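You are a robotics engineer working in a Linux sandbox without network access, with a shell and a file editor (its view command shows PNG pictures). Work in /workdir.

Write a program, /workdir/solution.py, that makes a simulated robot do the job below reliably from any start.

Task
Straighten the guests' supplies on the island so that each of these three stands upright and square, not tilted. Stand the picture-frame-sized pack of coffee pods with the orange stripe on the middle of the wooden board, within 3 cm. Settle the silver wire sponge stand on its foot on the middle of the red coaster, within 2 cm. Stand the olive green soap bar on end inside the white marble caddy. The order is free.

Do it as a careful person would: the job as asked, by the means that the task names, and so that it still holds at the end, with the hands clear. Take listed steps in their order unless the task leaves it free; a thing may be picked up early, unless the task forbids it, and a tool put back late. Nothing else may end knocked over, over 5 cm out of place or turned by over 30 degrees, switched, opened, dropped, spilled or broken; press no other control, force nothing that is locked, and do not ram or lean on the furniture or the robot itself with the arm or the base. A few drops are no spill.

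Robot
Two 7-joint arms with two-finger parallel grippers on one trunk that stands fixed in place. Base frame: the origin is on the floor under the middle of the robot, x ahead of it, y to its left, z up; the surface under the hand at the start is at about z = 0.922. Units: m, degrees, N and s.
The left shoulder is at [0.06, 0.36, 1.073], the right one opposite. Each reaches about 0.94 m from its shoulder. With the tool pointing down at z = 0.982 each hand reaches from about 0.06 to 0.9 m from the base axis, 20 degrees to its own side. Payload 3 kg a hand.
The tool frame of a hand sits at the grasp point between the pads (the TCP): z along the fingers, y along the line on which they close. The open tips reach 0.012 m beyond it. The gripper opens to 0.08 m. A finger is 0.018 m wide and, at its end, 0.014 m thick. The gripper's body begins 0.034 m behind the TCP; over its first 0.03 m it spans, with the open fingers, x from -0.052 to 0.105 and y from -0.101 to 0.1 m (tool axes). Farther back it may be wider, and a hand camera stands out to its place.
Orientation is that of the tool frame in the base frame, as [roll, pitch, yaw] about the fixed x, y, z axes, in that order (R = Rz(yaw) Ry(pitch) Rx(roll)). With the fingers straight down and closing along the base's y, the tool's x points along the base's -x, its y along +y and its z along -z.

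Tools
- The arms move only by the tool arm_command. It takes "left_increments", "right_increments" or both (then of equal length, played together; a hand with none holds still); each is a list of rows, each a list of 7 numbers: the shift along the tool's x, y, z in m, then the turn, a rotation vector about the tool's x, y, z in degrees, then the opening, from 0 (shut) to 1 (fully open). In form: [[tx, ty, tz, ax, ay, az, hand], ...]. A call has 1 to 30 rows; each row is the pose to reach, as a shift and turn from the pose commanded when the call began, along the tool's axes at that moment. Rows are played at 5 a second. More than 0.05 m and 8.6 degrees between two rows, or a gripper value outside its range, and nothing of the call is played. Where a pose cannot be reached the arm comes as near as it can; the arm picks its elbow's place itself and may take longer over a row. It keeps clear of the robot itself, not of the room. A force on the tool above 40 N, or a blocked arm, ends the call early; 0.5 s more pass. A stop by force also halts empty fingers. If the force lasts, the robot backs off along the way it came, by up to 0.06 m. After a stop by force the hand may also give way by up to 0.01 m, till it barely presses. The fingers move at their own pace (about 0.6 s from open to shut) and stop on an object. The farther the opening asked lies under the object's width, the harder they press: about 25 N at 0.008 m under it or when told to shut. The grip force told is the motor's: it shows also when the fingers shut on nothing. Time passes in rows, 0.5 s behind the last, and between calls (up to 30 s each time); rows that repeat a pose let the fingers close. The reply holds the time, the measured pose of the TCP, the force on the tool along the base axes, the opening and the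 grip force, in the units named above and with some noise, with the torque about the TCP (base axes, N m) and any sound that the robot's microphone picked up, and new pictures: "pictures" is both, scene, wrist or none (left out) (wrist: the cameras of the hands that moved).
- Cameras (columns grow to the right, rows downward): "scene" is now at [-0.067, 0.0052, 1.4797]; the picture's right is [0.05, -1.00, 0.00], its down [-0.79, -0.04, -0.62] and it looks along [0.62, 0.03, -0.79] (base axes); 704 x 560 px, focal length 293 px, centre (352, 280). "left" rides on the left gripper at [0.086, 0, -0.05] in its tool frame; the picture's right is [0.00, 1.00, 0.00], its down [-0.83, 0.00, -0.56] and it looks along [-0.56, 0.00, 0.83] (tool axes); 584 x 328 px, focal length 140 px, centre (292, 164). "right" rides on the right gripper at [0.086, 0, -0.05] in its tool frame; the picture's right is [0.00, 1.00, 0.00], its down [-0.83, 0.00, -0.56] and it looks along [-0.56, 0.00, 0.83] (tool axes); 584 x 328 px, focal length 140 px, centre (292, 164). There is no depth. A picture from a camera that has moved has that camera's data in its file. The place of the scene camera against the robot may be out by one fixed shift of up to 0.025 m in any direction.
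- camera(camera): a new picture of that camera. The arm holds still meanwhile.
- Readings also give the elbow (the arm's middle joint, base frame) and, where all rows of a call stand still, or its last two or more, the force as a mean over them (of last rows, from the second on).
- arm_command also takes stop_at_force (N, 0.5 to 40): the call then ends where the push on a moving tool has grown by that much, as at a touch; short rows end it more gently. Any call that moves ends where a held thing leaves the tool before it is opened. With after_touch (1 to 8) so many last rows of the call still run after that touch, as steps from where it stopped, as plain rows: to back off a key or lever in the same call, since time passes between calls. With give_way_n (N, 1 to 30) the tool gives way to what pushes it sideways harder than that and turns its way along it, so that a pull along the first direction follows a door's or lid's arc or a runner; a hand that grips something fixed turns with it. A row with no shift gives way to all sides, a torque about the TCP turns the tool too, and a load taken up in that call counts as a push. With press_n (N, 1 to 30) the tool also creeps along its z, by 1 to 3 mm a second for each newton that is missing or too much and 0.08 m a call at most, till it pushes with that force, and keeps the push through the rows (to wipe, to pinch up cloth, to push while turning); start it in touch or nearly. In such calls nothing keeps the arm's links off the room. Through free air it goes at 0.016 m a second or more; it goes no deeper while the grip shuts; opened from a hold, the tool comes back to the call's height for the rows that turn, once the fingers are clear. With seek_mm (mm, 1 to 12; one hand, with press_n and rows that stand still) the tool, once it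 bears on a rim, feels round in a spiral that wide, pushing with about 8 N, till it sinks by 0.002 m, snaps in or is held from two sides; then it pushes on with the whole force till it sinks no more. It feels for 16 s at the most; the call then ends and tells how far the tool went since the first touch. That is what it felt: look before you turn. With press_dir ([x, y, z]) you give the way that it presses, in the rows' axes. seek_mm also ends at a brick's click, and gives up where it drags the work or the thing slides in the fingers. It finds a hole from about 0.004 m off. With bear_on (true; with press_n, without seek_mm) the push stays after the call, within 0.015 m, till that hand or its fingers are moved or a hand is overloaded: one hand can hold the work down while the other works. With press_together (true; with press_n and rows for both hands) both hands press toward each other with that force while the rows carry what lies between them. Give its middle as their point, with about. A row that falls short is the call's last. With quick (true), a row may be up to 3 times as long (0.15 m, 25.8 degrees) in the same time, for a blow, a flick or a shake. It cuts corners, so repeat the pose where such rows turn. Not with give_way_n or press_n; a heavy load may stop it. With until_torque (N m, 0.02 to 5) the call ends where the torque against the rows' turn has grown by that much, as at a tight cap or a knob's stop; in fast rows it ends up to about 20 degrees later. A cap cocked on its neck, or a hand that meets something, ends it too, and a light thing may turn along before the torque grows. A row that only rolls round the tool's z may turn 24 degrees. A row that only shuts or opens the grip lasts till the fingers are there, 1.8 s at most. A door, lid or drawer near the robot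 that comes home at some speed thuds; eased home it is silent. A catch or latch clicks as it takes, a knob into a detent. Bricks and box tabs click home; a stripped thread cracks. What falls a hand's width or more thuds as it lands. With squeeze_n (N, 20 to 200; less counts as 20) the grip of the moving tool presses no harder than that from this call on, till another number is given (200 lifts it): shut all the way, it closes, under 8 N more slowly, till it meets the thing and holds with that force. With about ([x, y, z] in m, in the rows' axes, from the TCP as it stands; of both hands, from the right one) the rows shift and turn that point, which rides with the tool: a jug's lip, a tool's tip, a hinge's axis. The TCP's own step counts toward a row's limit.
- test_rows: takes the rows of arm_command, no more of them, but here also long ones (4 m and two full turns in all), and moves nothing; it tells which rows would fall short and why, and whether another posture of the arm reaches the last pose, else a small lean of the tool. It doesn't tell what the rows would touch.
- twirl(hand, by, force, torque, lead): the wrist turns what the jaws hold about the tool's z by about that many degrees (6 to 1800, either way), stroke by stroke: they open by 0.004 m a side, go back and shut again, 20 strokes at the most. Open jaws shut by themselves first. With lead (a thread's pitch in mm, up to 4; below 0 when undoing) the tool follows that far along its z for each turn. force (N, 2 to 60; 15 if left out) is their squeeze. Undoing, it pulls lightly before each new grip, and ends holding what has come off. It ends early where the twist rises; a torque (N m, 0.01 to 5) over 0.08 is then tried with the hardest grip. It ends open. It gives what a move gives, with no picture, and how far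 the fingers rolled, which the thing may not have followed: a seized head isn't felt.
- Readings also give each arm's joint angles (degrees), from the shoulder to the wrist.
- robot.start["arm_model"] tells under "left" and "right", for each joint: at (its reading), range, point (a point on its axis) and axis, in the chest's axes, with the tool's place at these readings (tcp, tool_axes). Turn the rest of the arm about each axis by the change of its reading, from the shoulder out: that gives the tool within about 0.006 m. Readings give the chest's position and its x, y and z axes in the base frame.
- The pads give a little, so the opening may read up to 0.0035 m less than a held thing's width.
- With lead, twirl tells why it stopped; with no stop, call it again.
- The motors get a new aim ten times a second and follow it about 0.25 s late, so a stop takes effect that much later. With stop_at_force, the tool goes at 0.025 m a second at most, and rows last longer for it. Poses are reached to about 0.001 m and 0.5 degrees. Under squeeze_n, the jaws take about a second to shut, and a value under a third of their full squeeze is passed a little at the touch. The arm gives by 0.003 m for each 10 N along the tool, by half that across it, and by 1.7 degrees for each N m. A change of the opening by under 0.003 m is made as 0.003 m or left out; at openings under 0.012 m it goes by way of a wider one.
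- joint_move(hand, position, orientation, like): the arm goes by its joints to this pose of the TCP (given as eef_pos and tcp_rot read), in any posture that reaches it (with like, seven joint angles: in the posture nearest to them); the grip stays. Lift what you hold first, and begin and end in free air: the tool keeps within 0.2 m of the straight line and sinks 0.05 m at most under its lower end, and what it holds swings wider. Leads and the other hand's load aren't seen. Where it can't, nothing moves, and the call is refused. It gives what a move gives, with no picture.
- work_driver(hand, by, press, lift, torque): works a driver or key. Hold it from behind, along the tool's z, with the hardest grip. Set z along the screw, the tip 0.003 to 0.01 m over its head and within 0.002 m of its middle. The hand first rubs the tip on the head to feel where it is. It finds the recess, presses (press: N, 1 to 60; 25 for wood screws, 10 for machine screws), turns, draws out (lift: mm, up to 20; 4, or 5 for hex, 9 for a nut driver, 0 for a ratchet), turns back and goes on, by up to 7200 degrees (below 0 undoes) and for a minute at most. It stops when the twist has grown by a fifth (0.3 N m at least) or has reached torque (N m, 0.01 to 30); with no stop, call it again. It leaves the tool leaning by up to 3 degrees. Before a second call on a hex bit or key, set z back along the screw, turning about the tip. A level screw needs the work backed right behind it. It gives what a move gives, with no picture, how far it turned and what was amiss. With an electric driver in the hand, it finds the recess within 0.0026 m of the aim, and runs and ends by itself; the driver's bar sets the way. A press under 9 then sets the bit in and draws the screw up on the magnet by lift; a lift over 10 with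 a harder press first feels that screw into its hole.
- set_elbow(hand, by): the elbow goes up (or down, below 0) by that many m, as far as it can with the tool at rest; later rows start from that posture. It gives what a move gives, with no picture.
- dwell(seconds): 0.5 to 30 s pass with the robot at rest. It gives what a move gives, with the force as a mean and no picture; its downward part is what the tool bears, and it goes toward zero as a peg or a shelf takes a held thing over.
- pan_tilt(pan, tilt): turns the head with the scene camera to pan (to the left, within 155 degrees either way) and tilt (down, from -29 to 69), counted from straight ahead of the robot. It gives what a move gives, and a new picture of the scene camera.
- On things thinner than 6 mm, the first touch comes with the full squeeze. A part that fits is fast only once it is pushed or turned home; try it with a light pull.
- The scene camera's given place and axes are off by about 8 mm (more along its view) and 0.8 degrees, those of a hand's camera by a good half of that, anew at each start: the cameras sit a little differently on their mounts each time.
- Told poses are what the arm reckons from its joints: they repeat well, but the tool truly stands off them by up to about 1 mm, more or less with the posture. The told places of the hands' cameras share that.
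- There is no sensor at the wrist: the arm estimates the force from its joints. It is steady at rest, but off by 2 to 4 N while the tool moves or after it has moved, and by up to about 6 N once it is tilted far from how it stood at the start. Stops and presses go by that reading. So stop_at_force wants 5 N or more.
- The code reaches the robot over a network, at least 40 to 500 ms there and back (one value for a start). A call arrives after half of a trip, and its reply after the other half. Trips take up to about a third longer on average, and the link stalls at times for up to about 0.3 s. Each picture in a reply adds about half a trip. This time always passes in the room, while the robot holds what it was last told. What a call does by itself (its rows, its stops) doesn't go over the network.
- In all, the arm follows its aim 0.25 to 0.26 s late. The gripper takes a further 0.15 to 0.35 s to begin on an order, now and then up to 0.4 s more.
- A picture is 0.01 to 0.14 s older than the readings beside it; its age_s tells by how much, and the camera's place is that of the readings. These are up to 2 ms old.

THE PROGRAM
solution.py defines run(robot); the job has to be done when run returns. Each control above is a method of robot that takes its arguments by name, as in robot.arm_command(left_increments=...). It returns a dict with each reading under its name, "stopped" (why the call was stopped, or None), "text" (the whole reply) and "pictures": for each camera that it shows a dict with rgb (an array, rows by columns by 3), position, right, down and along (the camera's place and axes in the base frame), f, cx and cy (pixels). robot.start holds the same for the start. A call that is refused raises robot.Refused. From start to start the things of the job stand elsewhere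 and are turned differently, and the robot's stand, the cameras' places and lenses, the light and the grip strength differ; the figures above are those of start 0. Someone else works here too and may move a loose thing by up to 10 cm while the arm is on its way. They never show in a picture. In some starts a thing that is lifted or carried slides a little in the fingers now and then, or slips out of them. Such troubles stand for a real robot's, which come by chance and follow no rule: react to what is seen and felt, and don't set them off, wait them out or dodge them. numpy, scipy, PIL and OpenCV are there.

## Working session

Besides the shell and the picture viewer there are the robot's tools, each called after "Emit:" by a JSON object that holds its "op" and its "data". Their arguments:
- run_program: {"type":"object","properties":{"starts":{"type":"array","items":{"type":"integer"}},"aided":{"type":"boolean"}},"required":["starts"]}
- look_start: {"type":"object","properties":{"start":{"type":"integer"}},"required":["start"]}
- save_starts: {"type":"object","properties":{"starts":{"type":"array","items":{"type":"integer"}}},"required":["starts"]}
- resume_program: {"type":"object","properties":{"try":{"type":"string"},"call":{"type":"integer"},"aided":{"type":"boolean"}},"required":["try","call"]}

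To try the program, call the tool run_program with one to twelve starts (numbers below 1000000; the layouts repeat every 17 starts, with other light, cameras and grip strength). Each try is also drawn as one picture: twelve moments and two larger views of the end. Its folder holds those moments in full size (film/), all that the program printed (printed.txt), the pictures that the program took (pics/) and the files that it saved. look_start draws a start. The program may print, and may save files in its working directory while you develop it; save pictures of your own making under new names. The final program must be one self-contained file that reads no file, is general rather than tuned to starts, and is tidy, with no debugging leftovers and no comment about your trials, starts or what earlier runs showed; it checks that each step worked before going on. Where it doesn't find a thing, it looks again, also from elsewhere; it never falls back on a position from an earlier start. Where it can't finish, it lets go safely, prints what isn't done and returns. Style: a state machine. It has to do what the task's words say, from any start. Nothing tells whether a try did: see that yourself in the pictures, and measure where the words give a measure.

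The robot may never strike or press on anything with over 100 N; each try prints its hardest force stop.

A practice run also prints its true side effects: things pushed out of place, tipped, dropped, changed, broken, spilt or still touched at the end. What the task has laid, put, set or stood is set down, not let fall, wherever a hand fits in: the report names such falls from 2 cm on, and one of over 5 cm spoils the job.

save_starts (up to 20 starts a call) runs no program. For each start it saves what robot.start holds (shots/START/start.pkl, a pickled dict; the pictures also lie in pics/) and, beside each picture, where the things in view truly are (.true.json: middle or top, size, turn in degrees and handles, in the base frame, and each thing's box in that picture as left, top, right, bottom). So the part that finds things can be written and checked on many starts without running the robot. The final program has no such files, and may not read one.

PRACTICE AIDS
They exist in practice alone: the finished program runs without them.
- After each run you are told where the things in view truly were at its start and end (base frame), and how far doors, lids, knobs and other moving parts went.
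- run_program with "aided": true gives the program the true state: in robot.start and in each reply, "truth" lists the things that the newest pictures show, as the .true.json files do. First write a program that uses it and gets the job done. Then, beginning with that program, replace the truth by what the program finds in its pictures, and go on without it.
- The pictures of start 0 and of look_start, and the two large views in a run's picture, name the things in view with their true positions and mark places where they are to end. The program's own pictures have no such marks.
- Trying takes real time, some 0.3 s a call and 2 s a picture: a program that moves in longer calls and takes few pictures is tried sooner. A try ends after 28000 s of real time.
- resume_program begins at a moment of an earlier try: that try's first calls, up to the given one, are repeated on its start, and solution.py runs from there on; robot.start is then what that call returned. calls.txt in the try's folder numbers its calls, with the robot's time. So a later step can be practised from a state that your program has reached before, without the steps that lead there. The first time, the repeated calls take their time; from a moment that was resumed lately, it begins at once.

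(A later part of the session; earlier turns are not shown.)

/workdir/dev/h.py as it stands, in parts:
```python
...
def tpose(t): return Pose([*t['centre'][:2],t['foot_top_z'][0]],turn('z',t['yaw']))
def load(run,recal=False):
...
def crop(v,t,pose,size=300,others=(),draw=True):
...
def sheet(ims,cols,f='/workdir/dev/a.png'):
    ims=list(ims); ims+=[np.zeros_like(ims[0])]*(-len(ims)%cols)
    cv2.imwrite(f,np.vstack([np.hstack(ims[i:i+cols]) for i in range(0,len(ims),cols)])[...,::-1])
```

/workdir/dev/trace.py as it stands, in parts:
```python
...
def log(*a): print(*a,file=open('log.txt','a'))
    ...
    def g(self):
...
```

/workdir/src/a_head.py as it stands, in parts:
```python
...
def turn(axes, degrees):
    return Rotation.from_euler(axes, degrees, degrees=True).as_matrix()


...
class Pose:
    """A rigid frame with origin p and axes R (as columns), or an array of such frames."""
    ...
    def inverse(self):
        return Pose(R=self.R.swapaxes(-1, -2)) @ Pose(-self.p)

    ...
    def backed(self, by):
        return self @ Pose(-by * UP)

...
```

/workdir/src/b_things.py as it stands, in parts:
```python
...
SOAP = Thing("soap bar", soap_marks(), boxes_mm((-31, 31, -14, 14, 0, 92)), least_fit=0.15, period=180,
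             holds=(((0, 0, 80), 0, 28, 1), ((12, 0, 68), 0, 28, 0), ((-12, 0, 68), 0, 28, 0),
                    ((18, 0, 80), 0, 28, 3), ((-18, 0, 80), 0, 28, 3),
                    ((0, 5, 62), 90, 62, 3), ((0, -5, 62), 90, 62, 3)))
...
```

Emit:
{"op": "run_program", "data": {"starts": [8,20,35,36,39,40,41,43], "aided": true}}

```text
start 8: the program ran to its end; ended at 414 s after 246 calls; force stops 1, the hardest at 40 N; side effects: none; picture: runs/007_start8/film.png
truly, at the start (base frame, m): pack of refillable pods middle [0.408, 0.143, 1.004], turned -90.0 degrees; serving board top [0.76, -0.238, 0.944], turned 174.0 degrees; wire sponge stand middle [0.373, -0.128, 1.014], turned -135.0 degrees; silicone coaster middle [0.319, 0.065, 0.924], turned -162.0 degrees; olive soap bar middle [0.331, 0.271, 0.968], turned 48.0 degrees; marble caddy well top [0.696, -0.009, 0.929], turned -90.0 degrees; wooden board middle [0.76, -0.238, 0.933], turned 174.0 degrees; marble caddy middle [0.696, -0.009, 0.985], turned -90.0 degrees; bottle stopper middle [0.679, 0.012, 0.975], turned -96.0 degrees; sprung end of the grey-tipped tension rod middle [0.4, 0.367, 0.93], slid to -0.0 (shut 0.0, open 0.05); hand towel middle [0.625, 0.499, 0.933], its own corners [[0.536, 0.36, 0.925], [0.544, 0.357, 0.93], [0.551, 0.359, 0.936], [0.538, 0.375, 0.941]], 26% lying open; bottle stopper middle [0.71, 0.043, 0.983], turned -96.0 degrees; hand towel middle [0.839, 0.299, 0.928], its own corners [[0.751, 0.017, 0.925], [0.754, 0.017, 0.931], [0.757, 0.574, 0.931], [0.754, 0.577, 0.925]], 53% lying open; sprung end of the white-tipped tension rod middle [0.642, -0.519, 0.885], slid to -0.0 (shut 0.0, open 0.05); white-tipped tension rod middle [0.453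, -0.519, 0.885], turned 0.0 degrees; grey-tipped tension rod middle [0.4, 0.555, 0.93], turned -90.0 degrees
truly, at the end (base frame, m): pack of refillable pods middle [0.408, 0.144, 1.004], turned -90.0 degrees; serving board top [0.76, -0.238, 0.944], turned 174.0 degrees; wire sponge stand middle [0.305, 0.067, 1.019], turned 19.0 degrees; silicone coaster middle [0.319, 0.065, 0.924], turned -162.0 degrees; olive soap bar middle [0.697, -0.037, 0.975], turned -179.0 degrees; sprung end of the grey-tipped tension rod middle [0.4, 0.367, 0.93], slid to -0.0 (shut 0.0, open 0.05); grey-tipped tension rod middle [0.4, 0.555, 0.93], turned -90.0 degrees; hand towel middle [0.625, 0.499, 0.933], its own corners [[0.536, 0.36, 0.925], [0.544, 0.357, 0.93], [0.551, 0.359, 0.936], [0.538, 0.375, 0.941]], 26% lying open; white-tipped tension rod middle [0.453, -0.519, 0.885], turned 0.0 degrees
truly, parts that move: sprung end of the grey-tipped tension rod slides from 0 (shut) to 50 (open) mm: -0 at the start, -0 to -0 on the way, -0 at the end; sprung end of the white-tipped tension rod slides from 0 (shut) to 50 (open) mm: -0 at the start, -0 to -0 on the way, -0 at the end; right island drawer slides from 0 (shut) to 300 (open) mm: 0 at the start, 0 to 0 on the way, 0 at the end; left island drawer slides from 0 (shut) to 300 (open) mm: 0 at the start, 0 to 0 on the way, 0 at the end
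Not done: the pack of pods does not stand at its place (wooden board).
 pa!app?pa0 sp so pa!app?pa0 pa!app?pa0 pa~!app?pa0 pa~!app?pa0 pa~!app?pa0 pa~!app?pa0

start 20: the program ran to its end; ended at 226 s after 125 calls; force stops 0; side effects: none; picture: runs/007_start20/film.png
truly, at the start (base frame, m): pack of refillable pods middle [0.474, 0.159, 1.004], turned -90.0 degrees; serving board top [0.481, -0.258, 0.944], turned -175.0 degrees; wire sponge stand middle [0.27, 0.075, 1.014], turned 39.0 degrees; silicone coaster middle [0.28, 0.251, 0.924], turned 85.0 degrees; olive soap bar middle [0.581, 0.372, 0.968], turned 171.0 degrees; marble caddy well top [0.597, 0.091, 0.929], turned -90.0 degrees; marble caddy middle [0.597, 0.091, 0.985], turned -90.0 degrees; bottle stopper middle [0.58, 0.112, 0.975], turned -96.0 degrees; sprung end of the grey-tipped tension rod middle [0.3, 0.467, 0.93], slid to -0.0 (shut 0.0, open 0.05); bottle stopper middle [0.611, 0.143, 0.983], turned -96.0 degrees; wooden board middle [0.481, -0.258, 0.933], turned -175.0 degrees; hand towel middle [0.525, 0.598, 0.933], its own corners [[0.437, 0.46, 0.925], [0.444, 0.457, 0.93], [0.451, 0.459, 0.936], [0.438, 0.475, 0.941]], 26% lying open; grey-tipped tension rod middle [0.3, 0.655, 0.93], turned -90.0 degrees; right island drawer middle [0.331, -0.021, 0.784], slid to 0.0 (shut 0.0, open 0.3)
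truly, at the end (base frame, m): pack of refillable pods middle [0.48, -0.257, 1.026], turned -85.0 degrees; serving board top [0.481, -0.258, 0.944], turned -175.0 degrees; wire sponge stand middle [0.27, 0.26, 1.019], turned -6.0 degrees; silicone coaster middle [0.28, 0.251, 0.924], turned 85.0 degrees; olive soap bar middle [0.595, 0.065, 0.975], turned 180.0 degrees; wooden board middle [0.481, -0.258, 0.933], turned -175.0 degrees; sprung end of the grey-tipped tension rod middle [0.3, 0.467, 0.93], slid to -0.0 (shut 0.0, open 0.05); white-tipped tension rod middle [0.353, -0.419, 0.885], turned 0.0 degrees; hand towel middle [0.525, 0.598, 0.933], its own corners [[0.437, 0.46, 0.925], [0.444, 0.457, 0.93], [0.451, 0.459, 0.936], [0.438, 0.475, 0.941]], 26% lying open; sprung end of the white-tipped tension rod middle [0.542, -0.419, 0.885], slid to -0.0 (shut 0.0, open 0.05); bottle stopper middle [0.611, 0.143, 0.983], turned -96.0 degrees; grey-tipped tension rod middle [0.3, 0.655, 0.93], turned -90.0 degrees
truly, parts that move: sprung end of the grey-tipped tension rod slides from 0 (shut) to 50 (open) mm: -0 at the start, -0 to -0 on the way, -0 at the end; right island drawer slides from 0 (shut) to 300 (open) mm: 0 at the start, 0 to 0 on the way, 0 at the end; sprung end of the white-tipped tension rod slides from 0 (shut) to 50 (open) mm: -0 at the start, -0 to -0 on the way, -0 at the end; left island drawer slides from 0 (shut) to 300 (open) mm: 0 at the start, 0 to 0 on the way, 0 at the end
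 pa so sp

start 35: the program ran to its end; ended at 404 s after 202 calls; force stops 0; side effects: none; picture: runs/007_start35/film.png
truly, at the start (base frame, m): pack of refillable pods middle [0.391, 0.196, 1.004], turned -90.0 degrees; serving board top [0.556, -0.135, 0.944], turned -174.0 degrees; wire sponge stand middle [0.306, 0.118, 1.014], turned 6.0 degrees; silicone coaster middle [0.301, 0.35, 0.924], turned -142.0 degrees; olive soap bar middle [0.441, 0.299, 0.968], turned -166.0 degrees; marble caddy well top [0.647, 0.141, 0.929], turned -90.0 degrees; sprung end of the grey-tipped tension rod middle [0.35, 0.517, 0.93], slid to -0.0 (shut 0.0, open 0.05); bottle stopper middle [0.63, 0.162, 0.975], turned -96.0 degrees; bottle stopper middle [0.661, 0.193, 0.983], turned -96.0 degrees; marble caddy middle [0.647, 0.141, 0.985], turned -90.0 degrees; wooden board middle [0.556, -0.135, 0.933], turned -174.0 degrees; hand towel middle [0.575, 0.648, 0.933], its own corners [[0.487, 0.51, 0.925], [0.494, 0.507, 0.93], [0.501, 0.509, 0.936], [0.488, 0.525, 0.941]], 26% lying open; hand towel middle [0.789, 0.449, 0.928], its own corners [[0.701, 0.167, 0.925], [0.704, 0.167, 0.931], [0.707, 0.724, 0.931], [0.705, 0.726, 0.925]], 53% lying open
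truly, at the end (base frame, m): pack of refillable pods middle [0.555, -0.135, 1.026], turned -85.0 degrees; serving board top [0.556, -0.135, 0.944], turned -174.0 degrees; wire sponge stand middle [0.301, 0.361, 1.019], turned -52.0 degrees; silicone coaster middle [0.301, 0.35, 0.924], turned -142.0 degrees; olive soap bar middle [0.647, 0.114, 0.975], turned 179.0 degrees; sprung end of the grey-tipped tension rod middle [0.35, 0.517, 0.93], slid to -0.0 (shut 0.0, open 0.05); white-tipped tension rod middle [0.403, -0.369, 0.885], turned 0.0 degrees; wooden board middle [0.556, -0.135, 0.933], turned -174.0 degrees; sprung end of the white-tipped tension rod middle [0.592, -0.369, 0.885], slid to -0.0 (shut 0.0, open 0.05); bottle stopper middle [0.661, 0.193, 0.983], turned -96.0 degrees; bottle stopper middle [0.63, 0.162, 0.975], turned -96.0 degrees; hand towel middle [0.575, 0.648, 0.933], its own corners [[0.487, 0.51, 0.925], [0.494, 0.507, 0.93], [0.501, 0.509, 0.936], [0.488, 0.525, 0.941]], 26% lying open
truly, parts that move: sprung end of the grey-tipped tension rod slides from 0 (shut) to 50 (open) mm: -0 at the start, -0 to -0 on the way, -0 at the end; sprung end of the white-tipped tension rod slides from 0 (shut) to 50 (open) mm: -0 at the start, -0 to -0 on the way, -0 at the end; right island drawer slides from 0 (shut) to 300 (open) mm: 0 at the start, 0 to 0 on the way, 0 at the end; left island drawer slides from 0 (shut) to 300 (open) mm: 0 at the start, 0 to 0 on the way, 0 at the end
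 pa!app?pa0 pa so!car?so0 so!car?so20 so sp

start 36: the program ran to its end; ended at 314 s after 181 calls; force stops 0; side effects: none; picture: runs/007_start36/film.png
truly, at the start (base frame, m): pack of refillable pods middle [0.49, 0.071, 1.004], turned -90.0 degrees; serving board top [0.426, -0.209, 0.944], turned -90.0 degrees; wire sponge stand middle [0.236, -0.187, 1.014], turned -132.0 degrees; silicone coaster middle [0.37, 0.06, 0.924], turned -35.0 degrees; olive soap bar middle [0.187, 0.18, 0.968], turned -96.0 degrees; marble caddy well top [0.596, 0.041, 0.929], turned -90.0 degrees; bottle stopper middle [0.61, 0.093, 0.983], turned -96.0 degrees; hand towel middle [0.739, 0.349, 0.928], its own corners [[0.651, 0.067, 0.925], [0.654, 0.067, 0.931], [0.657, 0.624, 0.931], [0.654, 0.627, 0.925]], 53% lying open; bottle stopper middle [0.579, 0.062, 0.975], turned -96.0 degrees; marble caddy middle [0.596, 0.041, 0.985], turned -90.0 degrees; wooden board middle [0.426, -0.209, 0.933], turned -90.0 degrees; hand towel middle [0.525, 0.549, 0.933], its own corners [[0.436, 0.41, 0.925], [0.444, 0.407, 0.93], [0.451, 0.409, 0.936], [0.438, 0.425, 0.941]], 26% lying open; sprung end of the white-tipped tension rod middle [0.542, -0.469, 0.885], slid to -0.0 (shut 0.0, open 0.05); sprung end of the grey-tipped tension rod middle [0.3, 0.417, 0.93], slid to -0.0 (shut 0.0, open 0.05)
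truly, at the end (base frame, m): pack of refillable pods middle [0.426, -0.209, 1.026], turned -90.0 degrees; serving board top [0.427, -0.209, 0.944], turned -90.0 degrees; wire sponge stand middle [0.383, 0.063, 1.019], turned -126.0 degrees; silicone coaster middle [0.37, 0.06, 0.924], turned -35.0 degrees; olive soap bar middle [0.593, 0.012, 0.975], turned 180.0 degrees; wooden board middle [0.427, -0.209, 0.933], turned -90.0 degrees; sprung end of the grey-tipped tension rod middle [0.3, 0.417, 0.93], slid to -0.0 (shut 0.0, open 0.05); hand towel middle [0.525, 0.549, 0.933], its own corners [[0.436, 0.41, 0.925], [0.444, 0.407, 0.93], [0.451, 0.409, 0.936], [0.438, 0.425, 0.941]], 26% lying open; grey-tipped tension rod middle [0.3, 0.605, 0.93], turned -90.0 degrees; white-tipped tension rod middle [0.353, -0.469, 0.885], turned 0.0 degrees; sprung end of the white-tipped tension rod middle [0.542, -0.469, 0.885], slid to -0.0 (shut 0.0, open 0.05)
truly, parts that move: sprung end of the white-tipped tension rod slides from 0 (shut) to 50 (open) mm: -0 at the start, -0 to -0 on the way, -0 at the end; sprung end of the grey-tipped tension rod slides from 0 (shut) to 50 (open) mm: -0 at the start, -0 to -0 on the way, -0 at the end; left island drawer slides from 0 (shut) to 300 (open) mm: 0 at the start, 0 to 0 on the way, 0 at the end; right island drawer slides from 0 (shut) to 300 (open) mm: 0 at the start, 0 to 0 on the way, 0 at the end
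 pa!app?pa0?ca0 pa so!car?so20 so sp

start 39: the program ran to its end; ended at 378 s after 241 calls; force stops 0; side effects: soap bar tipped; picture: runs/007_start39/film.png
truly, at the start (base frame, m): pack of refillable pods middle [0.295, 0.176, 1.004], turned -90.0 degrees; serving board top [0.476, -0.209, 0.944], turned -90.0 degrees; wire sponge stand middle [0.268, -0.165, 1.014], turned 67.0 degrees; silicone coaster middle [0.265, 0.045, 0.924], turned 144.0 degrees; olive soap bar middle [0.491, 0.362, 0.968], turned -151.0 degrees; marble caddy well top [0.646, 0.041, 0.929], turned -90.0 degrees; marble caddy middle [0.646, 0.041, 0.985], turned -90.0 degrees; wooden board middle [0.476, -0.209, 0.933], turned -90.0 degrees; bottle stopper middle [0.629, 0.062, 0.975], turned -96.0 degrees; bottle stopper middle [0.66, 0.093, 0.983], turned -96.0 degrees; sprung end of the grey-tipped tension rod middle [0.35, 0.417, 0.93], slid to -0.0 (shut 0.0, open 0.05); hand towel middle [0.575, 0.549, 0.933], its own corners [[0.486, 0.41, 0.925], [0.494, 0.407, 0.93], [0.501, 0.409, 0.936], [0.488, 0.425, 0.941]], 26% lying open; hand towel middle [0.789, 0.349, 0.928], its own corners [[0.701, 0.067, 0.925], [0.704, 0.067, 0.931], [0.707, 0.624, 0.931], [0.704, 0.627, 0.925]], 53% lying open
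truly, at the end (base frame, m): pack of refillable pods middle [0.476, -0.209, 1.026], turned -90.0 degrees; serving board top [0.477, -0.209, 0.944], turned -90.0 degrees; wire sponge stand middle [0.249, 0.044, 1.019], turned 54.0 degrees; silicone coaster middle [0.265, 0.045, 0.924], turned 144.0 degrees; olive soap bar middle [0.647, 0.012, 0.975], turned 0.0 degrees; sprung end of the grey-tipped tension rod middle [0.35, 0.417, 0.93], slid to -0.0 (shut 0.0, open 0.05); wooden board middle [0.477, -0.209, 0.933], turned -90.0 degrees; hand towel middle [0.575, 0.549, 0.933], its own corners [[0.486, 0.41, 0.925], [0.494, 0.407, 0.93], [0.501, 0.409, 0.936], [0.488, 0.425, 0.941]], 26% lying open; grey-tipped tension rod middle [0.35, 0.605, 0.93], turned -90.0 degrees; white-tipped tension rod middle [0.403, -0.469, 0.885], turned 0.0 degrees; sprung end of the white-tipped tension rod middle [0.592, -0.469, 0.885], slid to -0.0 (shut 0.0, open 0.05)
truly, parts that move: sprung end of the grey-tipped tension rod slides from 0 (shut) to 50 (open) mm: -0 at the start, -0 to -0 on the way, -0 at the end; sprung end of the white-tipped tension rod slides from 0 (shut) to 50 (open) mm: -0 at the start, -0 to -0 on the way, -0 at the end; left island drawer slides from 0 (shut) to 300 (open) mm: 0 at the start, 0 to 0 on the way, 0 at the end; right island drawer slides from 0 (shut) to 300 (open) mm: 0 at the start, 0 to 0 on the way, 0 at the end
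 pa so!car?so90 sp so~!car?so90 so~!car?so90 so~ so

start 40: the program ran to its end; ended at 476 s after 276 calls; force stops 0; side effects: none; picture: runs/007_start40/film.png
truly, at the start (base frame, m): pack of refillable pods middle [0.48, 0.255, 1.004], turned -90.0 degrees; serving board top [0.484, -0.187, 0.944], turned -84.0 degrees; wire sponge stand middle [0.247, -0.15, 1.014], turned -175.0 degrees; silicone coaster middle [0.312, 0.076, 0.924], turned 103.0 degrees; olive soap bar middle [0.352, 0.326, 0.968], turned 101.0 degrees; marble caddy well top [0.596, 0.091, 0.929], turned -90.0 degrees; bottle stopper middle [0.61, 0.143, 0.983], turned -96.0 degrees; sprung end of the grey-tipped tension rod middle [0.3, 0.467, 0.93], slid to -0.0 (shut 0.0, open 0.05); bottle stopper middle [0.579, 0.112, 0.975], turned -96.0 degrees; wooden board middle [0.484, -0.187, 0.933], turned -84.0 degrees; marble caddy middle [0.596, 0.091, 0.985], turned -90.0 degrees; hand towel middle [0.525, 0.599, 0.933], its own corners [[0.436, 0.46, 0.925], [0.444, 0.457, 0.93], [0.451, 0.459, 0.936], [0.438, 0.475, 0.941]], 26% lying open; hand towel middle [0.739, 0.399, 0.928], its own corners [[0.651, 0.117, 0.925], [0.654, 0.117, 0.931], [0.657, 0.674, 0.931], [0.654, 0.677, 0.925]], 53% lying open; grey-tipped tension rod middle [0.3, 0.655, 0.93], turned -90.0 degrees
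truly, at the end (base frame, m): pack of refillable pods middle [0.481, 0.256, 1.004], turned -90.0 degrees; serving board top [0.484, -0.187, 0.944], turned -84.0 degrees; wire sponge stand middle [0.321, 0.071, 1.019], turned -167.0 degrees; silicone coaster middle [0.312, 0.076, 0.924], turned 103.0 degrees; olive soap bar middle [0.597, 0.064, 0.975], turned 179.0 degrees; sprung end of the grey-tipped tension rod middle [0.3, 0.467, 0.93], slid to -0.0 (shut 0.0, open 0.05); wooden board middle [0.484, -0.187, 0.933], turned -84.0 degrees; white-tipped tension rod middle [0.353, -0.419, 0.885], turned 0.0 degrees; hand towel middle [0.525, 0.599, 0.933], its own corners [[0.436, 0.46, 0.925], [0.444, 0.457, 0.93], [0.451, 0.459, 0.936], [0.438, 0.475, 0.941]], 26% lying open; sprung end of the white-tipped tension rod middle [0.542, -0.419, 0.885], slid to -0.0 (shut 0.0, open 0.05); bottle stopper middle [0.61, 0.143, 0.983], turned -96.0 degrees; grey-tipped tension rod middle [0.3, 0.655, 0.93], turned -90.0 degrees; bottle stopper middle [0.579, 0.112, 0.975], turned -96.0 degrees
truly, parts that move: sprung end of the grey-tipped tension rod slides from 0 (shut) to 50 (open) mm: -0 at the start, -0 to -0 on the way, -0 at the end; sprung end of the white-tipped tension rod slides from 0 (shut) to 50 (open) mm: -0 at the start, -0 to -0 on the way, -0 at the end; right island drawer slides from 0 (shut) to 300 (open) mm: 0 at the start, 0 to 0 on the way, 0 at the end; left island drawer slides from 0 (shut) to 300 (open) mm: 0 at the start, 0 to 0 on the way, 0 at the end
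Not done: the pack of pods does not stand at its place (wooden board).
 pa!app?pa0 pa!app?pa0 sp?ca0 so pa!app?pa0 pa!app?pa0 pa!app?pa0 pa!app?pa0 pa~M paM pa~!app?pa0

start 41: the program ran to its end; ended at 517 s after 266 calls; force stops 0; side effects: pod pack tipped; sponge stand is still touched; picture: runs/007_start41/film.png
truly, at the start (base frame, m): pack of refillable pods middle [0.357, 0.13, 1.004], turned -90.0 degrees; serving board top [0.437, -0.201, 0.944], turned 93.0 degrees; wire sponge stand middle [0.215, 0.072, 1.014], turned 51.0 degrees; silicone coaster middle [0.271, 0.191, 0.924], turned 157.0 degrees; olive soap bar middle [0.549, 0.378, 0.968], turned 142.0 degrees; marble caddy well top [0.596, 0.091, 0.929], turned -90.0 degrees; sprung end of the grey-tipped tension rod middle [0.3, 0.467, 0.93], slid to -0.0 (shut 0.0, open 0.05); marble caddy middle [0.596, 0.091, 0.985], turned -90.0 degrees; bottle stopper middle [0.579, 0.112, 0.975], turned -96.0 degrees; bottle stopper middle [0.61, 0.143, 0.983], turned -96.0 degrees; wooden board middle [0.437, -0.201, 0.933], turned 93.0 degrees; hand towel middle [0.525, 0.599, 0.933], its own corners [[0.436, 0.46, 0.925], [0.444, 0.457, 0.93], [0.451, 0.459, 0.936], [0.438, 0.475, 0.941]], 26% lying open; grey-tipped tension rod middle [0.3, 0.655, 0.93], turned -90.0 degrees; hand towel middle [0.739, 0.399, 0.928], its own corners [[0.651, 0.117, 0.925], [0.654, 0.117, 0.931], [0.657, 0.674, 0.931], [0.654, 0.677, 0.925]], 53% lying open; left island drawer middle [0.331, 0.538, 0.784], slid to 0.0 (shut 0.0, open 0.3)
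truly, at the end (base frame, m): pack of refillable pods middle [0.285, -0.208, 0.959], turned -87.0 degrees; serving board top [0.437, -0.201, 0.944], turned 93.0 degrees; wire sponge stand middle [0.388, 0.377, 1.183], turned 104.0 degrees; silicone coaster middle [0.271, 0.191, 0.924], turned 157.0 degrees; olive soap bar middle [0.595, 0.065, 0.975], turned -180.0 degrees; wooden board middle [0.437, -0.201, 0.933], turned 93.0 degrees; sprung end of the grey-tipped tension rod middle [0.3, 0.467, 0.93], slid to -0.0 (shut 0.0, open 0.05); white-tipped tension rod middle [0.353, -0.419, 0.885], turned 0.0 degrees; hand towel middle [0.525, 0.599, 0.933], its own corners [[0.436, 0.46, 0.925], [0.444, 0.457, 0.93], [0.451, 0.459, 0.936], [0.438, 0.475, 0.941]], 26% lying open; sprung end of the white-tipped tension rod middle [0.542, -0.419, 0.885], slid to -0.0 (shut 0.0, open 0.05); bottle stopper middle [0.61, 0.143, 0.983], turned -96.0 degrees; grey-tipped tension rod middle [0.3, 0.655, 0.93], turned -90.0 degrees
truly, parts that move: sprung end of the grey-tipped tension rod slides from 0 (shut) to 50 (open) mm: -0 at the start, -0 to -0 on the way, -0 at the end; left island drawer slides from 0 (shut) to 300 (open) mm: 0 at the start, 0 to 0 on the way, 0 at the end; sprung end of the white-tipped tension rod slides from 0 (shut) to 50 (open) mm: -0 at the start, -0 to -0 on the way, -0 at the end; right island drawer slides from 0 (shut) to 300 (open) mm: 0 at the start, 0 to 0 on the way, 0 at the end
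Not done: the pack of pods does not stand at its place (wooden board).
Not done: the sponge stand does not stand at its place (coaster).
 pa so sp!set??sp0 spM??sp0?pa74 sp!gra??sp0 spM spM spM spM spM spM

start 43: the program ran to its end; ended at 647 s after 284 calls; force stops 0; side effects: none; picture: runs/007_start43/film.png
truly, at the start (base frame, m): pack of refillable pods middle [0.363, 0.335, 1.004], turned -90.0 degrees; serving board top [0.402, -0.137, 0.944], turned -88.0 degrees; wire sponge stand middle [0.369, 0.133, 1.014], turned 139.0 degrees; silicone coaster middle [0.236, 0.231, 0.924], turned 124.0 degrees; olive soap bar middle [0.493, 0.384, 0.968], turned 121.0 degrees; marble caddy well top [0.597, 0.141, 0.929], turned -90.0 degrees; bottle stopper middle [0.58, 0.162, 0.975], turned -96.0 degrees; marble caddy middle [0.597, 0.141, 0.985], turned -90.0 degrees; bottle stopper middle [0.611, 0.193, 0.983], turned -96.0 degrees; sprung end of the grey-tipped tension rod middle [0.3, 0.517, 0.93], slid to -0.0 (shut 0.0, open 0.05); wooden board middle [0.402, -0.137, 0.933], turned -88.0 degrees; hand towel middle [0.525, 0.648, 0.933], its own corners [[0.437, 0.51, 0.925], [0.444, 0.507, 0.93], [0.451, 0.509, 0.936], [0.438, 0.525, 0.941]], 26% lying open; hand towel middle [0.739, 0.449, 0.928], its own corners [[0.651, 0.167, 0.925], [0.654, 0.167, 0.931], [0.657, 0.724, 0.931], [0.655, 0.726, 0.925]], 53% lying open; grey-tipped tension rod middle [0.3, 0.705, 0.93], turned -90.0 degrees; right island drawer middle [0.331, 0.029, 0.784], slid to 0.0 (shut 0.0, open 0.3)
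truly, at the end (base frame, m): pack of refillable pods middle [0.364, 0.337, 1.004], turned -90.0 degrees; serving board top [0.402, -0.137, 0.944], turned -88.0 degrees; wire sponge stand middle [0.25, 0.23, 1.019], turned -146.0 degrees; silicone coaster middle [0.236, 0.231, 0.924], turned 124.0 degrees; olive soap bar middle [0.594, 0.112, 0.975], turned 179.0 degrees; sprung end of the grey-tipped tension rod middle [0.3, 0.517, 0.93], slid to -0.0 (shut 0.0, open 0.05); wooden board middle [0.402, -0.137, 0.933], turned -88.0 degrees; white-tipped tension rod middle [0.353, -0.369, 0.885], turned 0.0 degrees; sprung end of the white-tipped tension rod middle [0.542, -0.369, 0.885], slid to -0.0 (shut 0.0, open 0.05); bottle stopper middle [0.611, 0.193, 0.983], turned -96.0 degrees; bottle stopper middle [0.58, 0.162, 0.975], turned -96.0 degrees; hand towel middle [0.525, 0.648, 0.933], its own corners [[0.437, 0.51, 0.925], [0.444, 0.507, 0.93], [0.451, 0.509, 0.936], [0.438, 0.525, 0.941]], 26% lying open; marble caddy middle [0.597, 0.141, 0.985], turned -90.0 degrees
truly, parts that move: sprung end of the grey-tipped tension rod slides from 0 (shut) to 50 (open) mm: -0 at the start, -0 to -0 on the way, -0 at the end; right island drawer slides from 0 (shut) to 300 (open) mm: 0 at the start, 0 to 0 on the way, 0 at the end; sprung end of the white-tipped tension rod slides from 0 (shut) to 50 (open) mm: -0 at the start, -0 to -0 on the way, -0 at the end; left island drawer slides from 0 (shut) to 300 (open) mm: 0 at the start, 0 to 0 on the way, 0 at the end
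Not done: the pack of pods does not stand at its place (wooden board).
 pa!app?pa0 pa!app?pa0 so?co0?sp0 pa!app?pa0 sp pa!app?pa0 pa!app?pa0 pa!app?pa0 pa~M paM pa~!gra?pa0
```

```bash
cd /workdir && for s in 8 40 43; do echo == $s; grep -A1 "play:" runs/007_start$s/log.txt | cut -c1-230 | head -8; done; echo; cut -c1-260 runs/007_start41/log.txt | sed -n 18,42p
```

```text
== 8
   play: stopped in row 16 (right hand): the force on the tool passed its limit at 40 N (the readin []
   56 approach>RECOVER v16 cpu3.4  
--
   play: stopped in row 16 (left hand): the force on the tool changed by as much as was asked; the  []
  123 set_down>RELEASE v38 cpu0.0 spon(307 69 1016 y19 t0) true[0.305, 0.067, 1.048] y19.0 t1  gap31.8
--
   play: stopped in row 15 (left hand): the force on the tool changed by as much as was asked; the  []
  190 set_down>RELEASE v56 cpu0.0 soap(697 -37 975 y-179 t0) true[0.697, -0.038, 1.07] y-180.0 t0  gap27.9
== 40
   play: stopped in row 15 (left hand): the force on the tool changed by as much as was asked; the  []
   55 approach>RECOVER v16 cpu3.4  
--
   play: stopped in row 16 (right hand): the force on the tool changed by as much as was asked; the []
   98 approach>RECOVER v29 cpu4.9  
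--
   play: stopped in row 13 (right hand): the force on the tool changed by as much as was asked; the []
  156 set_down>RELEASE v51 cpu0.0 spon(322 71 1020 y-167 t0) true[0.322, 0.071, 1.044] y-167.0 t0  gap31.9
== 43
   play: stopped in row 16 (left hand): the force on the tool changed by as much as was asked; the  []
   68 approach>RECOVER v16 cpu3.1  
--
   play: stopped in row 15 (right hand): the force on the tool changed by as much as was asked; the []
  123 approach>RECOVER v29 cpu3.5 pack(364 336 1004 y-91 t0) true[0.363, 0.335, 1.004] y-90.0 t0  
--
   play: stopped in row 15 (left hand): the force on the tool changed by as much as was asked; the  []
  214 set_down>RELEASE v51 cpu0.0 soap(597 113 973 y179 t0) true[0.594, 0.113, 1.061] y180.0 t1  gap28.1

  133 aim>SET_DOWN v43 cpu0.9 soap(596 65 1058 y0 t0) true[0.593, 0.065, 1.06] y-180.0 t2 soap bar left w28 lean1 cost8.9 final1 soap(597 65 975 y-0 t0) gap27.9
   play: stopped in row 14 (left hand): the force on the tool changed by as much as was asked; the  []
  141 set_down>RELEASE v43 cpu0.0 soap(597 65 974 y0 t0) true[0.593, 0.065, 1.06] y-180.0 t2  gap27.9
  145 release>CHOOSE v46 cpu1.5 soap(597 65 975 y-0 t0) true[0.595, 0.065, 0.975] y-180.0 t0  
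  145 choose>APPROACH v46 cpu0.8 sponge stand left w32 lean0 cost2.8 final1 spon(277 180 1020 y157 t0) 
  170 approach>GRASP v52 cpu3.1  
  173 grasp>CARRY v55 cpu0.9 spon(215 73 1014 y50 t1) true[0.215, 0.072, 1.014] y51.0 t0  gap31.9
  182 carry>AIM v55 cpu0.0 spon(278 179 1050 y156 t1) true[0.215, 0.072, 1.014] y51.0 t0  gap30.2
  185 aim>SET_DOWN v58 cpu0.7 spon(277 180 1050 y156 t1) true[0.293, 0.144, 1.027] y155.0 t18 sponge stand left w32 lean0 cost2.0 final1 spon(277 180 1020 y157 t0) gap30.0
   play: stopped in row 3 (left hand): the force on the tool changed by as much as was asked; the c []
  187 set_down>RECOVER v58 cpu0.0 spon(276 181 1050 y157 t1) true[0.293, 0.144, 1.027] y155.0 t18  gap22.5
  191 recover>CHOOSE v58 cpu0.0 LOST sponge stand  
  191 choose>SEEK v58 cpu0.0 LOST sponge stand sponge stand left w32 lean0 cost2.0 final1 spon(277 180 1020 y157 t0) 
  203 seek>CHOOSE v65 cpu6.0 LOST sponge stand  
  203 choose>SEEK v65 cpu0.0 LOST sponge stand sponge stand left w32 lean0 cost2.0 final1 spon(277 180 1020 y157 t0) 
  224 seek>CHOOSE v72 cpu20.7 spon(795 -444 1014 y151 t0) true[0.306, 0.376, 1.214] y95.0 t17  
  224 choose>APPROACH v72 cpu1.6 sponge stand right w32 lean10 cost4.5 final1 spon(277 180 1020 y157 t0) 
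  253 approach>CHOOSE v75 cpu1.5 LOST sponge stand  
  253 choose>SEEK v75 cpu0.0 LOST sponge stand sponge stand right w32 lean10 cost4.5 final1 spon(277 180 1020 y157 t0) 
  266 seek>CHOOSE v82 cpu5.5 LOST sponge stand LOST pack of pods  
  266 choose>SEEK v82 cpu0.0 LOST sponge stand LOST pack of pods sponge stand right w32 lean10 cost4.5 final1 spon(277 180 1020 y157 t0) 
  286 seek>CHOOSE v89 cpu19.0 spon(795 -445 1014 y151 t0) true[0.306, 0.376, 1.213] y100.0 t17 LOST pack of pods  
  286 choose>SEEK v89 cpu0.0 LOST pack of pods sponge stand right w32 lean10 cost4.5 final1 spon(277 180 1020 y157 t0) 
  314 seek>CHOOSE v96 cpu4.9 pack(285 -207 959 y92 t74) true[0.285, -0.208, 0.959] y-87.0 t106  
  314 choose>APPROACH v96 cpu1.0 sponge stand right w32 lean10 cost4.5 final1 spon(277 180 1020 y157 t0) 
```

```bash
cd /workdir && cut -c1-220 runs/007_start39/log.txt | grep -v "^ *[0-9]* survey" | grep -i "soap\|play"; cat dev/show.py
```

```text
   play: stopped in row 15 (right hand): the force on the tool changed by as much as was asked; the []
   88 choose>APPROACH v31 cpu4.3 soap bar left w28 lean0 cost11.5 final1 soap(647 14 975 y1 t0) 
  121 grasp>CARRY v40 cpu2.1 soap(490 365 967 y29 t0) true[0.491, 0.362, 0.968] y-151.0 t0  gap28.1
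   play: stopped in row 5 (left hand): the held thing left the tool; the commanded pose is now the  []
  126 carry>RECOVER v40 cpu0.0 soap(510 104 998 y6 t0) true[0.491, 0.362, 0.968] y-151.0 t0  gap0.0
  130 recover>CHOOSE v40 cpu0.0 LOST soap bar  
  130 choose>SEEK v40 cpu0.0 LOST soap bar soap bar left w28 lean0 cost11.5 final1 soap(647 14 975 y1 t0) 
  139 seek>CHOOSE v47 cpu5.7 soap(485 79 936 y167 t90) true[0.484, 0.077, 0.936] y167.0 t90  
   play: stopped in row 13 (left hand): the force on the tool changed by as much as was asked; the  []
  187 choose>APPROACH v65 cpu0.5 soap bar left w62 lean50 cost39.7 final0 soap(435 79 968 y180 t0) 
  212 grasp>CARRY v74 cpu0.6 soap(486 79 937 y167 t90) true[0.484, 0.077, 0.936] y167.0 t90  gap62.1
   play: stopped in row 11 (left hand): the held thing left the tool; the commanded pose is now the []
  214 carry>RECOVER v74 cpu0.0 soap(468 80 994 y175 t51) true[0.484, 0.077, 0.936] y167.0 t90  gap44.0
  219 recover>CHOOSE v74 cpu0.0 LOST soap bar  
  219 choose>SEEK v74 cpu0.0 LOST soap bar soap bar left w62 lean50 cost39.7 final0 soap(435 79 968 y180 t0) 
  228 seek>CHOOSE v81 cpu4.2 soap(480 63 936 y158 t90) true[0.479, 0.061, 0.936] y159.0 t90  
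  228 choose>APPROACH v81 cpu0.4 soap bar left w62 lean60 cost41.5 final0 soap(530 113 968 y30 t0) 
  249 approach>GRASP v87 cpu3.0 soap(480 63 936 y158 t90) true[0.479, 0.061, 0.936] y159.0 t90  
  252 grasp>CARRY v90 cpu0.8 soap(479 63 936 y158 t90) true[0.479, 0.061, 0.936] y159.0 t90  gap62.1
   play: stopped in row 8 (left hand): the held thing left the tool; the commanded pose is now the  []
  254 carry>RECOVER v90 cpu0.0 soap(483 67 989 y-175 t90) true[0.479, 0.061, 0.936] y159.0 t90  gap0.0
  258 recover>CHOOSE v90 cpu0.0 LOST soap bar  
  258 choose>SEEK v90 cpu0.0 LOST soap bar soap bar left w62 lean60 cost41.5 final0 soap(530 113 968 y30 t0) 
  268 seek>CHOOSE v97 cpu4.3 soap(477 64 936 y171 t90) true[0.477, 0.062, 0.936] y170.0 t90  
  268 choose>APPROACH v97 cpu0.4 soap bar left w62 lean60 cost39.8 final0 soap(427 114 968 y-60 t0) 
  288 approach>GRASP v103 cpu2.8 soap(477 64 936 y171 t90) true[0.477, 0.062, 0.936] y170.0 t90  
  291 grasp>CARRY v106 cpu0.6 soap(477 64 937 y171 t90) true[0.477, 0.062, 0.936] y170.0 t90  gap62.1
  300 carry>AIM v106 cpu0.0 soap(427 114 999 y-60 t0) true[0.477, 0.062, 0.936] y170.0 t90  gap62.1
  303 aim>SET_DOWN v109 cpu0.8 cadd(647 39 984 y-91 t0) true[0.646, 0.041, 0.985] y-90.0 t0 soap(427 114 998 y-60 t0) true[0.427, 0.113, 0.996] y-60.0 t179 soap bar left w62 lean60 cost33.3 final0 soap(427 114 968 y-60 t
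   play: stopped in row 10 (left hand): the force on the tool changed by as much as was asked; the  []
  307 set_down>RELEASE v109 cpu0.0 soap(427 114 970 y-60 t0) true[0.427, 0.113, 0.996] y-60.0 t179  gap62.1
  311 release>CHOOSE v112 cpu1.5 soap(427 114 968 y-60 t0) true[0.427, 0.114, 0.968] y-60.0 t180  
  311 choose>APPROACH v112 cpu2.1 soap bar left w28 lean0 cost11.8 final1 soap(646 11 975 y-1 t0) 
  337 grasp>CARRY v121 cpu2.3 soap(427 114 967 y-60 t0) true[0.427, 0.114, 0.968] y-60.0 t180  gap28.1
  342 carry>AIM v121 cpu0.0 soap(572 12 1079 y-2 t0) true[0.427, 0.114, 0.968] y-60.0 t180  gap28.1
  345 aim>CARRY v124 cpu0.9 soap(572 12 1079 y-2 t0) true[0.572, 0.012, 1.079] y-2.0 t180 soap bar left w28 lean0 cost10.5 final1 soap(646 11 975 y-1 t0) gap28.1
  347 carry>AIM v124 cpu0.0 soap(645 11 1058 y-1 t0) true[0.572, 0.012, 1.079] y-2.0 t180  gap28.1
  350 aim>SET_DOWN v127 cpu0.7 cadd(646 41 984 y-90 t0) true[0.646, 0.041, 0.985] y-90.0 t0 soap(645 11 1058 y-1 t0) true[0.645, 0.011, 1.058] y-1.0 t180 soap bar left w28 lean0 cost9.2 final1 soap(646 13 975 y-0 t0) gap
   play: stopped in row 13 (left hand): the force on the tool changed by as much as was asked; the  []
  357 set_down>RELEASE v127 cpu0.0 soap(647 13 975 y-0 t0) true[0.645, 0.011, 1.058] y-1.0 t180  gap28.1
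  361 release>CHOOSE v130 cpu1.4 soap(646 13 975 y-0 t0) true[0.647, 0.012, 0.975] y0.0 t180  
  378 review>CHOOSE v137 cpu7.0 coas(265 46 924 y-36 t0) true[0.265, 0.045, 0.924] y144.0 t0 soap(647 13 975 y1 t0) true[0.647, 0.012, 0.975] y0.0 t180 pack(476 -209 1026 y-89 t0) true[0.476, -0.209, 1.026] y-90.0 t0 cad
import sys,pickle,numpy as np,cv2
run=sys.argv[1]; idx=[int(i) for i in sys.argv[2].split(',')] if len(sys.argv)>2 else None
L=pickle.load(open(f'runs/{run}/log.pkl','rb'))['log']
if idx is None:
    print([(i,l['camera'][0],l['tag']) for i,l in enumerate(L)]); sys.exit()
sc=float(sys.argv[3]) if len(sys.argv)>3 else 1; cols=int(sys.argv[4]) if len(sys.argv)>4 else 3
ims=[]
for i in idx:
    im=np.ascontiguousarray(L[i]['pic']['rgb']); im=cv2.resize(im,None,fx=sc,fy=sc,interpolation=cv2.INTER_CUBIC)
    cv2.putText(im,f"{i} {L[i]['camera']} {L[i]['tag']}",(3,14),0,.5,(255,255,0),1); ims.append(im)
rows=[ims[i:i+cols] for i in range(0,len(ims),cols)]
W=max(sum(i.shape[1] for i in r) for r in rows); H=sum(max(i.shape[0] for i in r) for r in rows)
M=np.zeros((H,W,3),np.uint8); y=0
for r in rows:
    x=0
    for i in r: M[y:y+i.shape[0],x:x+i.shape[1]]=i; x+=i.shape[1]
    y+=max(i.shape[0] for i in r)
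cv2.imwrite('dev/a.png',M[...,::-1])
```

```bash
cd /workdir && python dev/show.py 007_start41 52,55,58,60 1.3 2
```

```text
(no output)
```

View /workdir/dev/a.png

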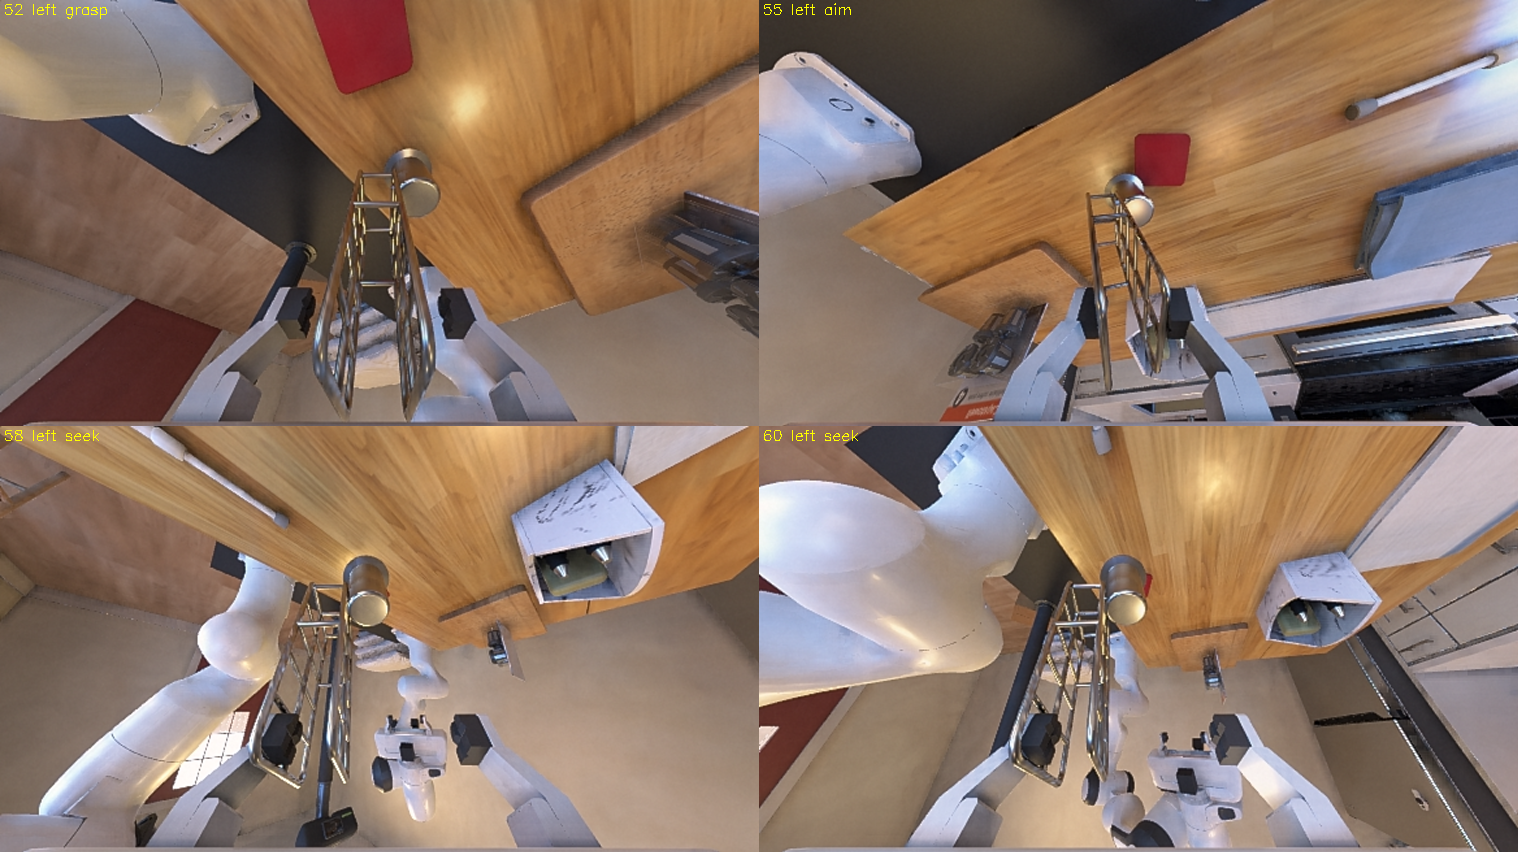

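```bash
cd /workdir && cat > dev/t13.py <<'E'
exec(open('/workdir/dev/h.py').read())
V,rig=load('007_start39'); ims=[]
D=pickle.load(open('runs/007_start39/log.pkl','rb'))['log']
for i in (34,37,68,71,84,87,100,103,106,109,115,118):
    v=V[i]; ims.append(crop(v,SOAP,Pose(*D[i]['places']['soap bar']),size=330,draw=False))
sheet(ims,4)
E
python dev/t13.py; python - <<'E'
import json,glob
f=sorted(glob.glob('/workdir/shots/0/pics/*.true.json'))
for t in json.load(open(f[-1])) if isinstance(json.load(open(f[-1])),list) else json.load(open(f[-1]))['things']:
    if 'soap' in t['name'] or 'pod' in t['name']: print(t)
E
```

```text
{'name': 'pack of refillable pods', 'centre': [0.319, -0.012, 1.004], 'size': [0.138, 0.052, 0.164], 'yaw': -90.0, 'tilt': 0, 'foot_top_z': [0.922, 1.086], 'box': [335, 230, 408, 301]}
{'name': 'olive soap bar', 'centre': [0.369, 0.342, 0.968], 'size': [0.062, 0.028, 0.092], 'yaw': -136.0, 'tilt': 0, 'foot_top_z': [0.922, 1.014], 'box': [197, 237, 230, 280]}
```

View /workdir/dev/a.png

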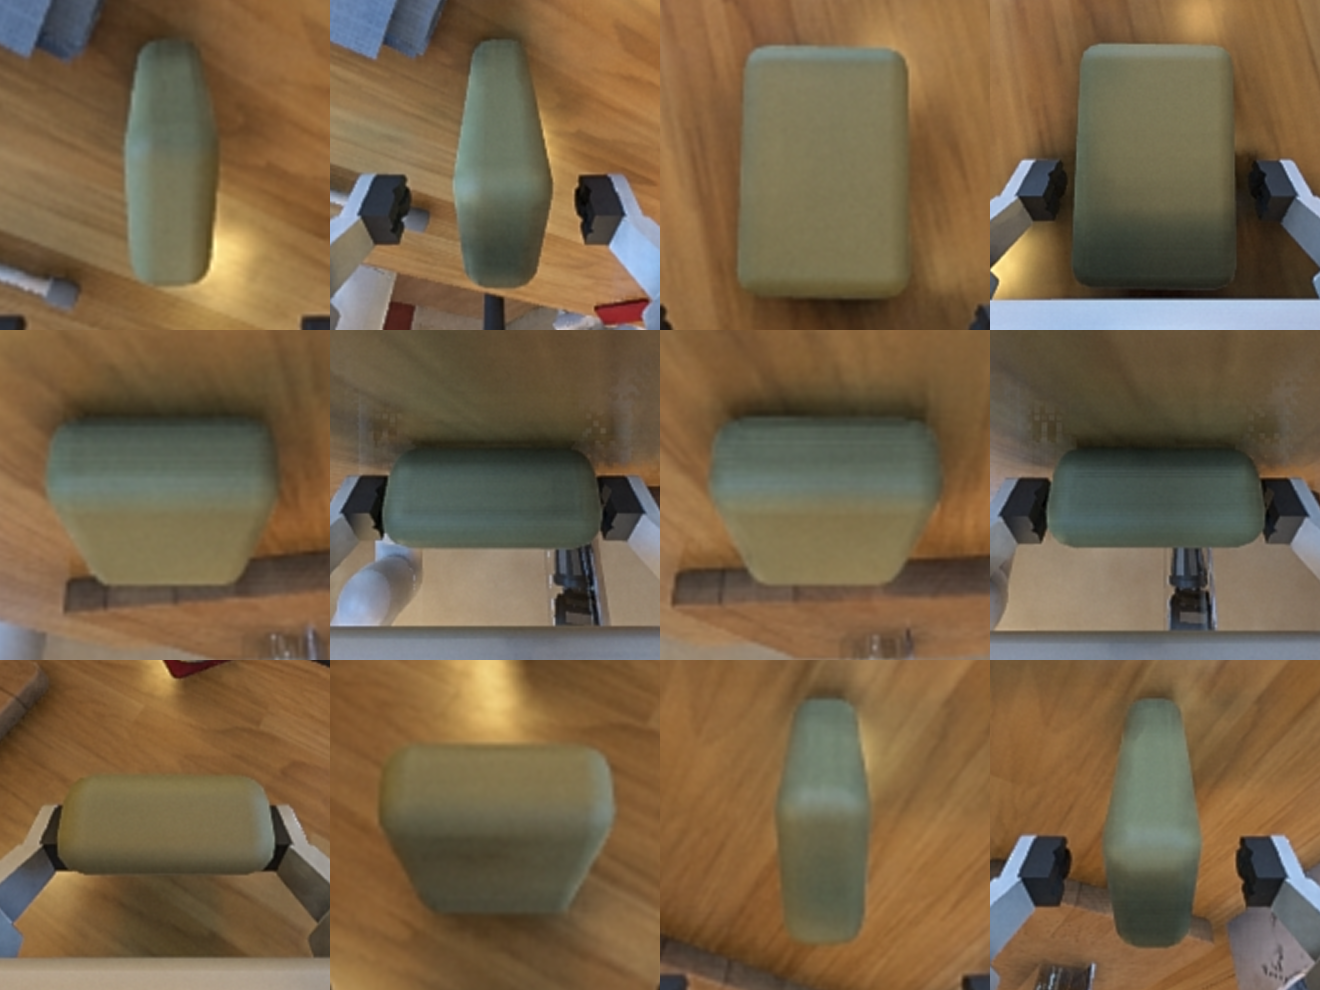

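```bash
cd /workdir && cat > dev/t14.py <<'E'
exec(open('/workdir/dev/h.py').read())
import re
for s in (8,20,35,36,39,40,41,43):
    L=open(f'runs/007_start{s}/log.txt').read().split('\n'); D=pickle.load(open(f'runs/007_start{s}/log.pkl','rb'))['log']; out=[]
    for i,l in enumerate(L):
        if 'choose>APPROACH' in l and 'pack of' in l:
            v=int(re.search(r' v(\d+)',l)[1]); hand='left' if ' left ' in l else 'right'
            nx=[x for x in L[i+1:i+4] if 'approach>' in x][0].split()[1][9:12]
            if nx=='CHO': continue
            r=D[v+3]['reading']; T=Pose(r[hand+'_eef_pos'],turn('xyz',r[hand+'_tcp_rot'])).backed(-.06); P=tpose(D[v+3]['truth']['pack of pods']); g=P.inverse()@T
            out.append('%s x^%.0f %s'%(nx,np.degrees(np.arcsin(g.R[2,0])),(g.p*1e3).round().astype(int).tolist()))
    print(s,out)
E
python dev/t14.py; head -30 runs/007_start8/calls.txt | tail -5 | cut -c1-300; ls runs/007_start8
```

```text
8 ['REC x^-20 [0, 24, 136]', 'REC x^-10 [0, 24, 136]', 'REC x^-10 [0, 25, 136]', 'REC x^-0 [-1, 26, 136]', 'REC x^-0 [-1, 25, 136]', 'REC x^0 [-1, 25, 136]', 'REC x^10 [0, 25, 136]']
20 ['GRA x^0 [0, 24, 136]']
35 ['REC x^-10 [0, 26, 136]', 'GRA x^-0 [1, 26, 137]']
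36 ['REC x^-0 [1, 25, 137]', 'GRA x^-0 [1, 25, 136]']
39 ['GRA x^0 [0, 24, 136]']
40 ['REC x^-10 [1, 23, 136]', 'REC x^-20 [1, 23, 136]', 'REC x^-10 [1, 24, 136]', 'REC x^-20 [0, 24, 135]', 'REC x^-10 [0, 23, 136]', 'REC x^-20 [0, 24, 136]', 'REC x^10 [0, 23, 136]']
41 ['GRA x^-0 [0, 24, 136]']
43 ['REC x^-0 [1, 26, 136]', 'REC x^-20 [1, 26, 136]', 'REC x^-0 [2, 26, 136]', 'REC x^-20 [2, 25, 136]', 'REC x^0 [1, 26, 136]', 'REC x^-20 [-4, 26, 136]', 'GRA x^-0 [-1, 24, 136]']
26 60.0 s arm_command
27 62.8 s arm_command
28 62.9 s camera
29 63.0 s camera
30 65.3 s arm_command
calls.txt
film
film.png
log.pkl
log.txt
pics
printed.txt
solution.py
```

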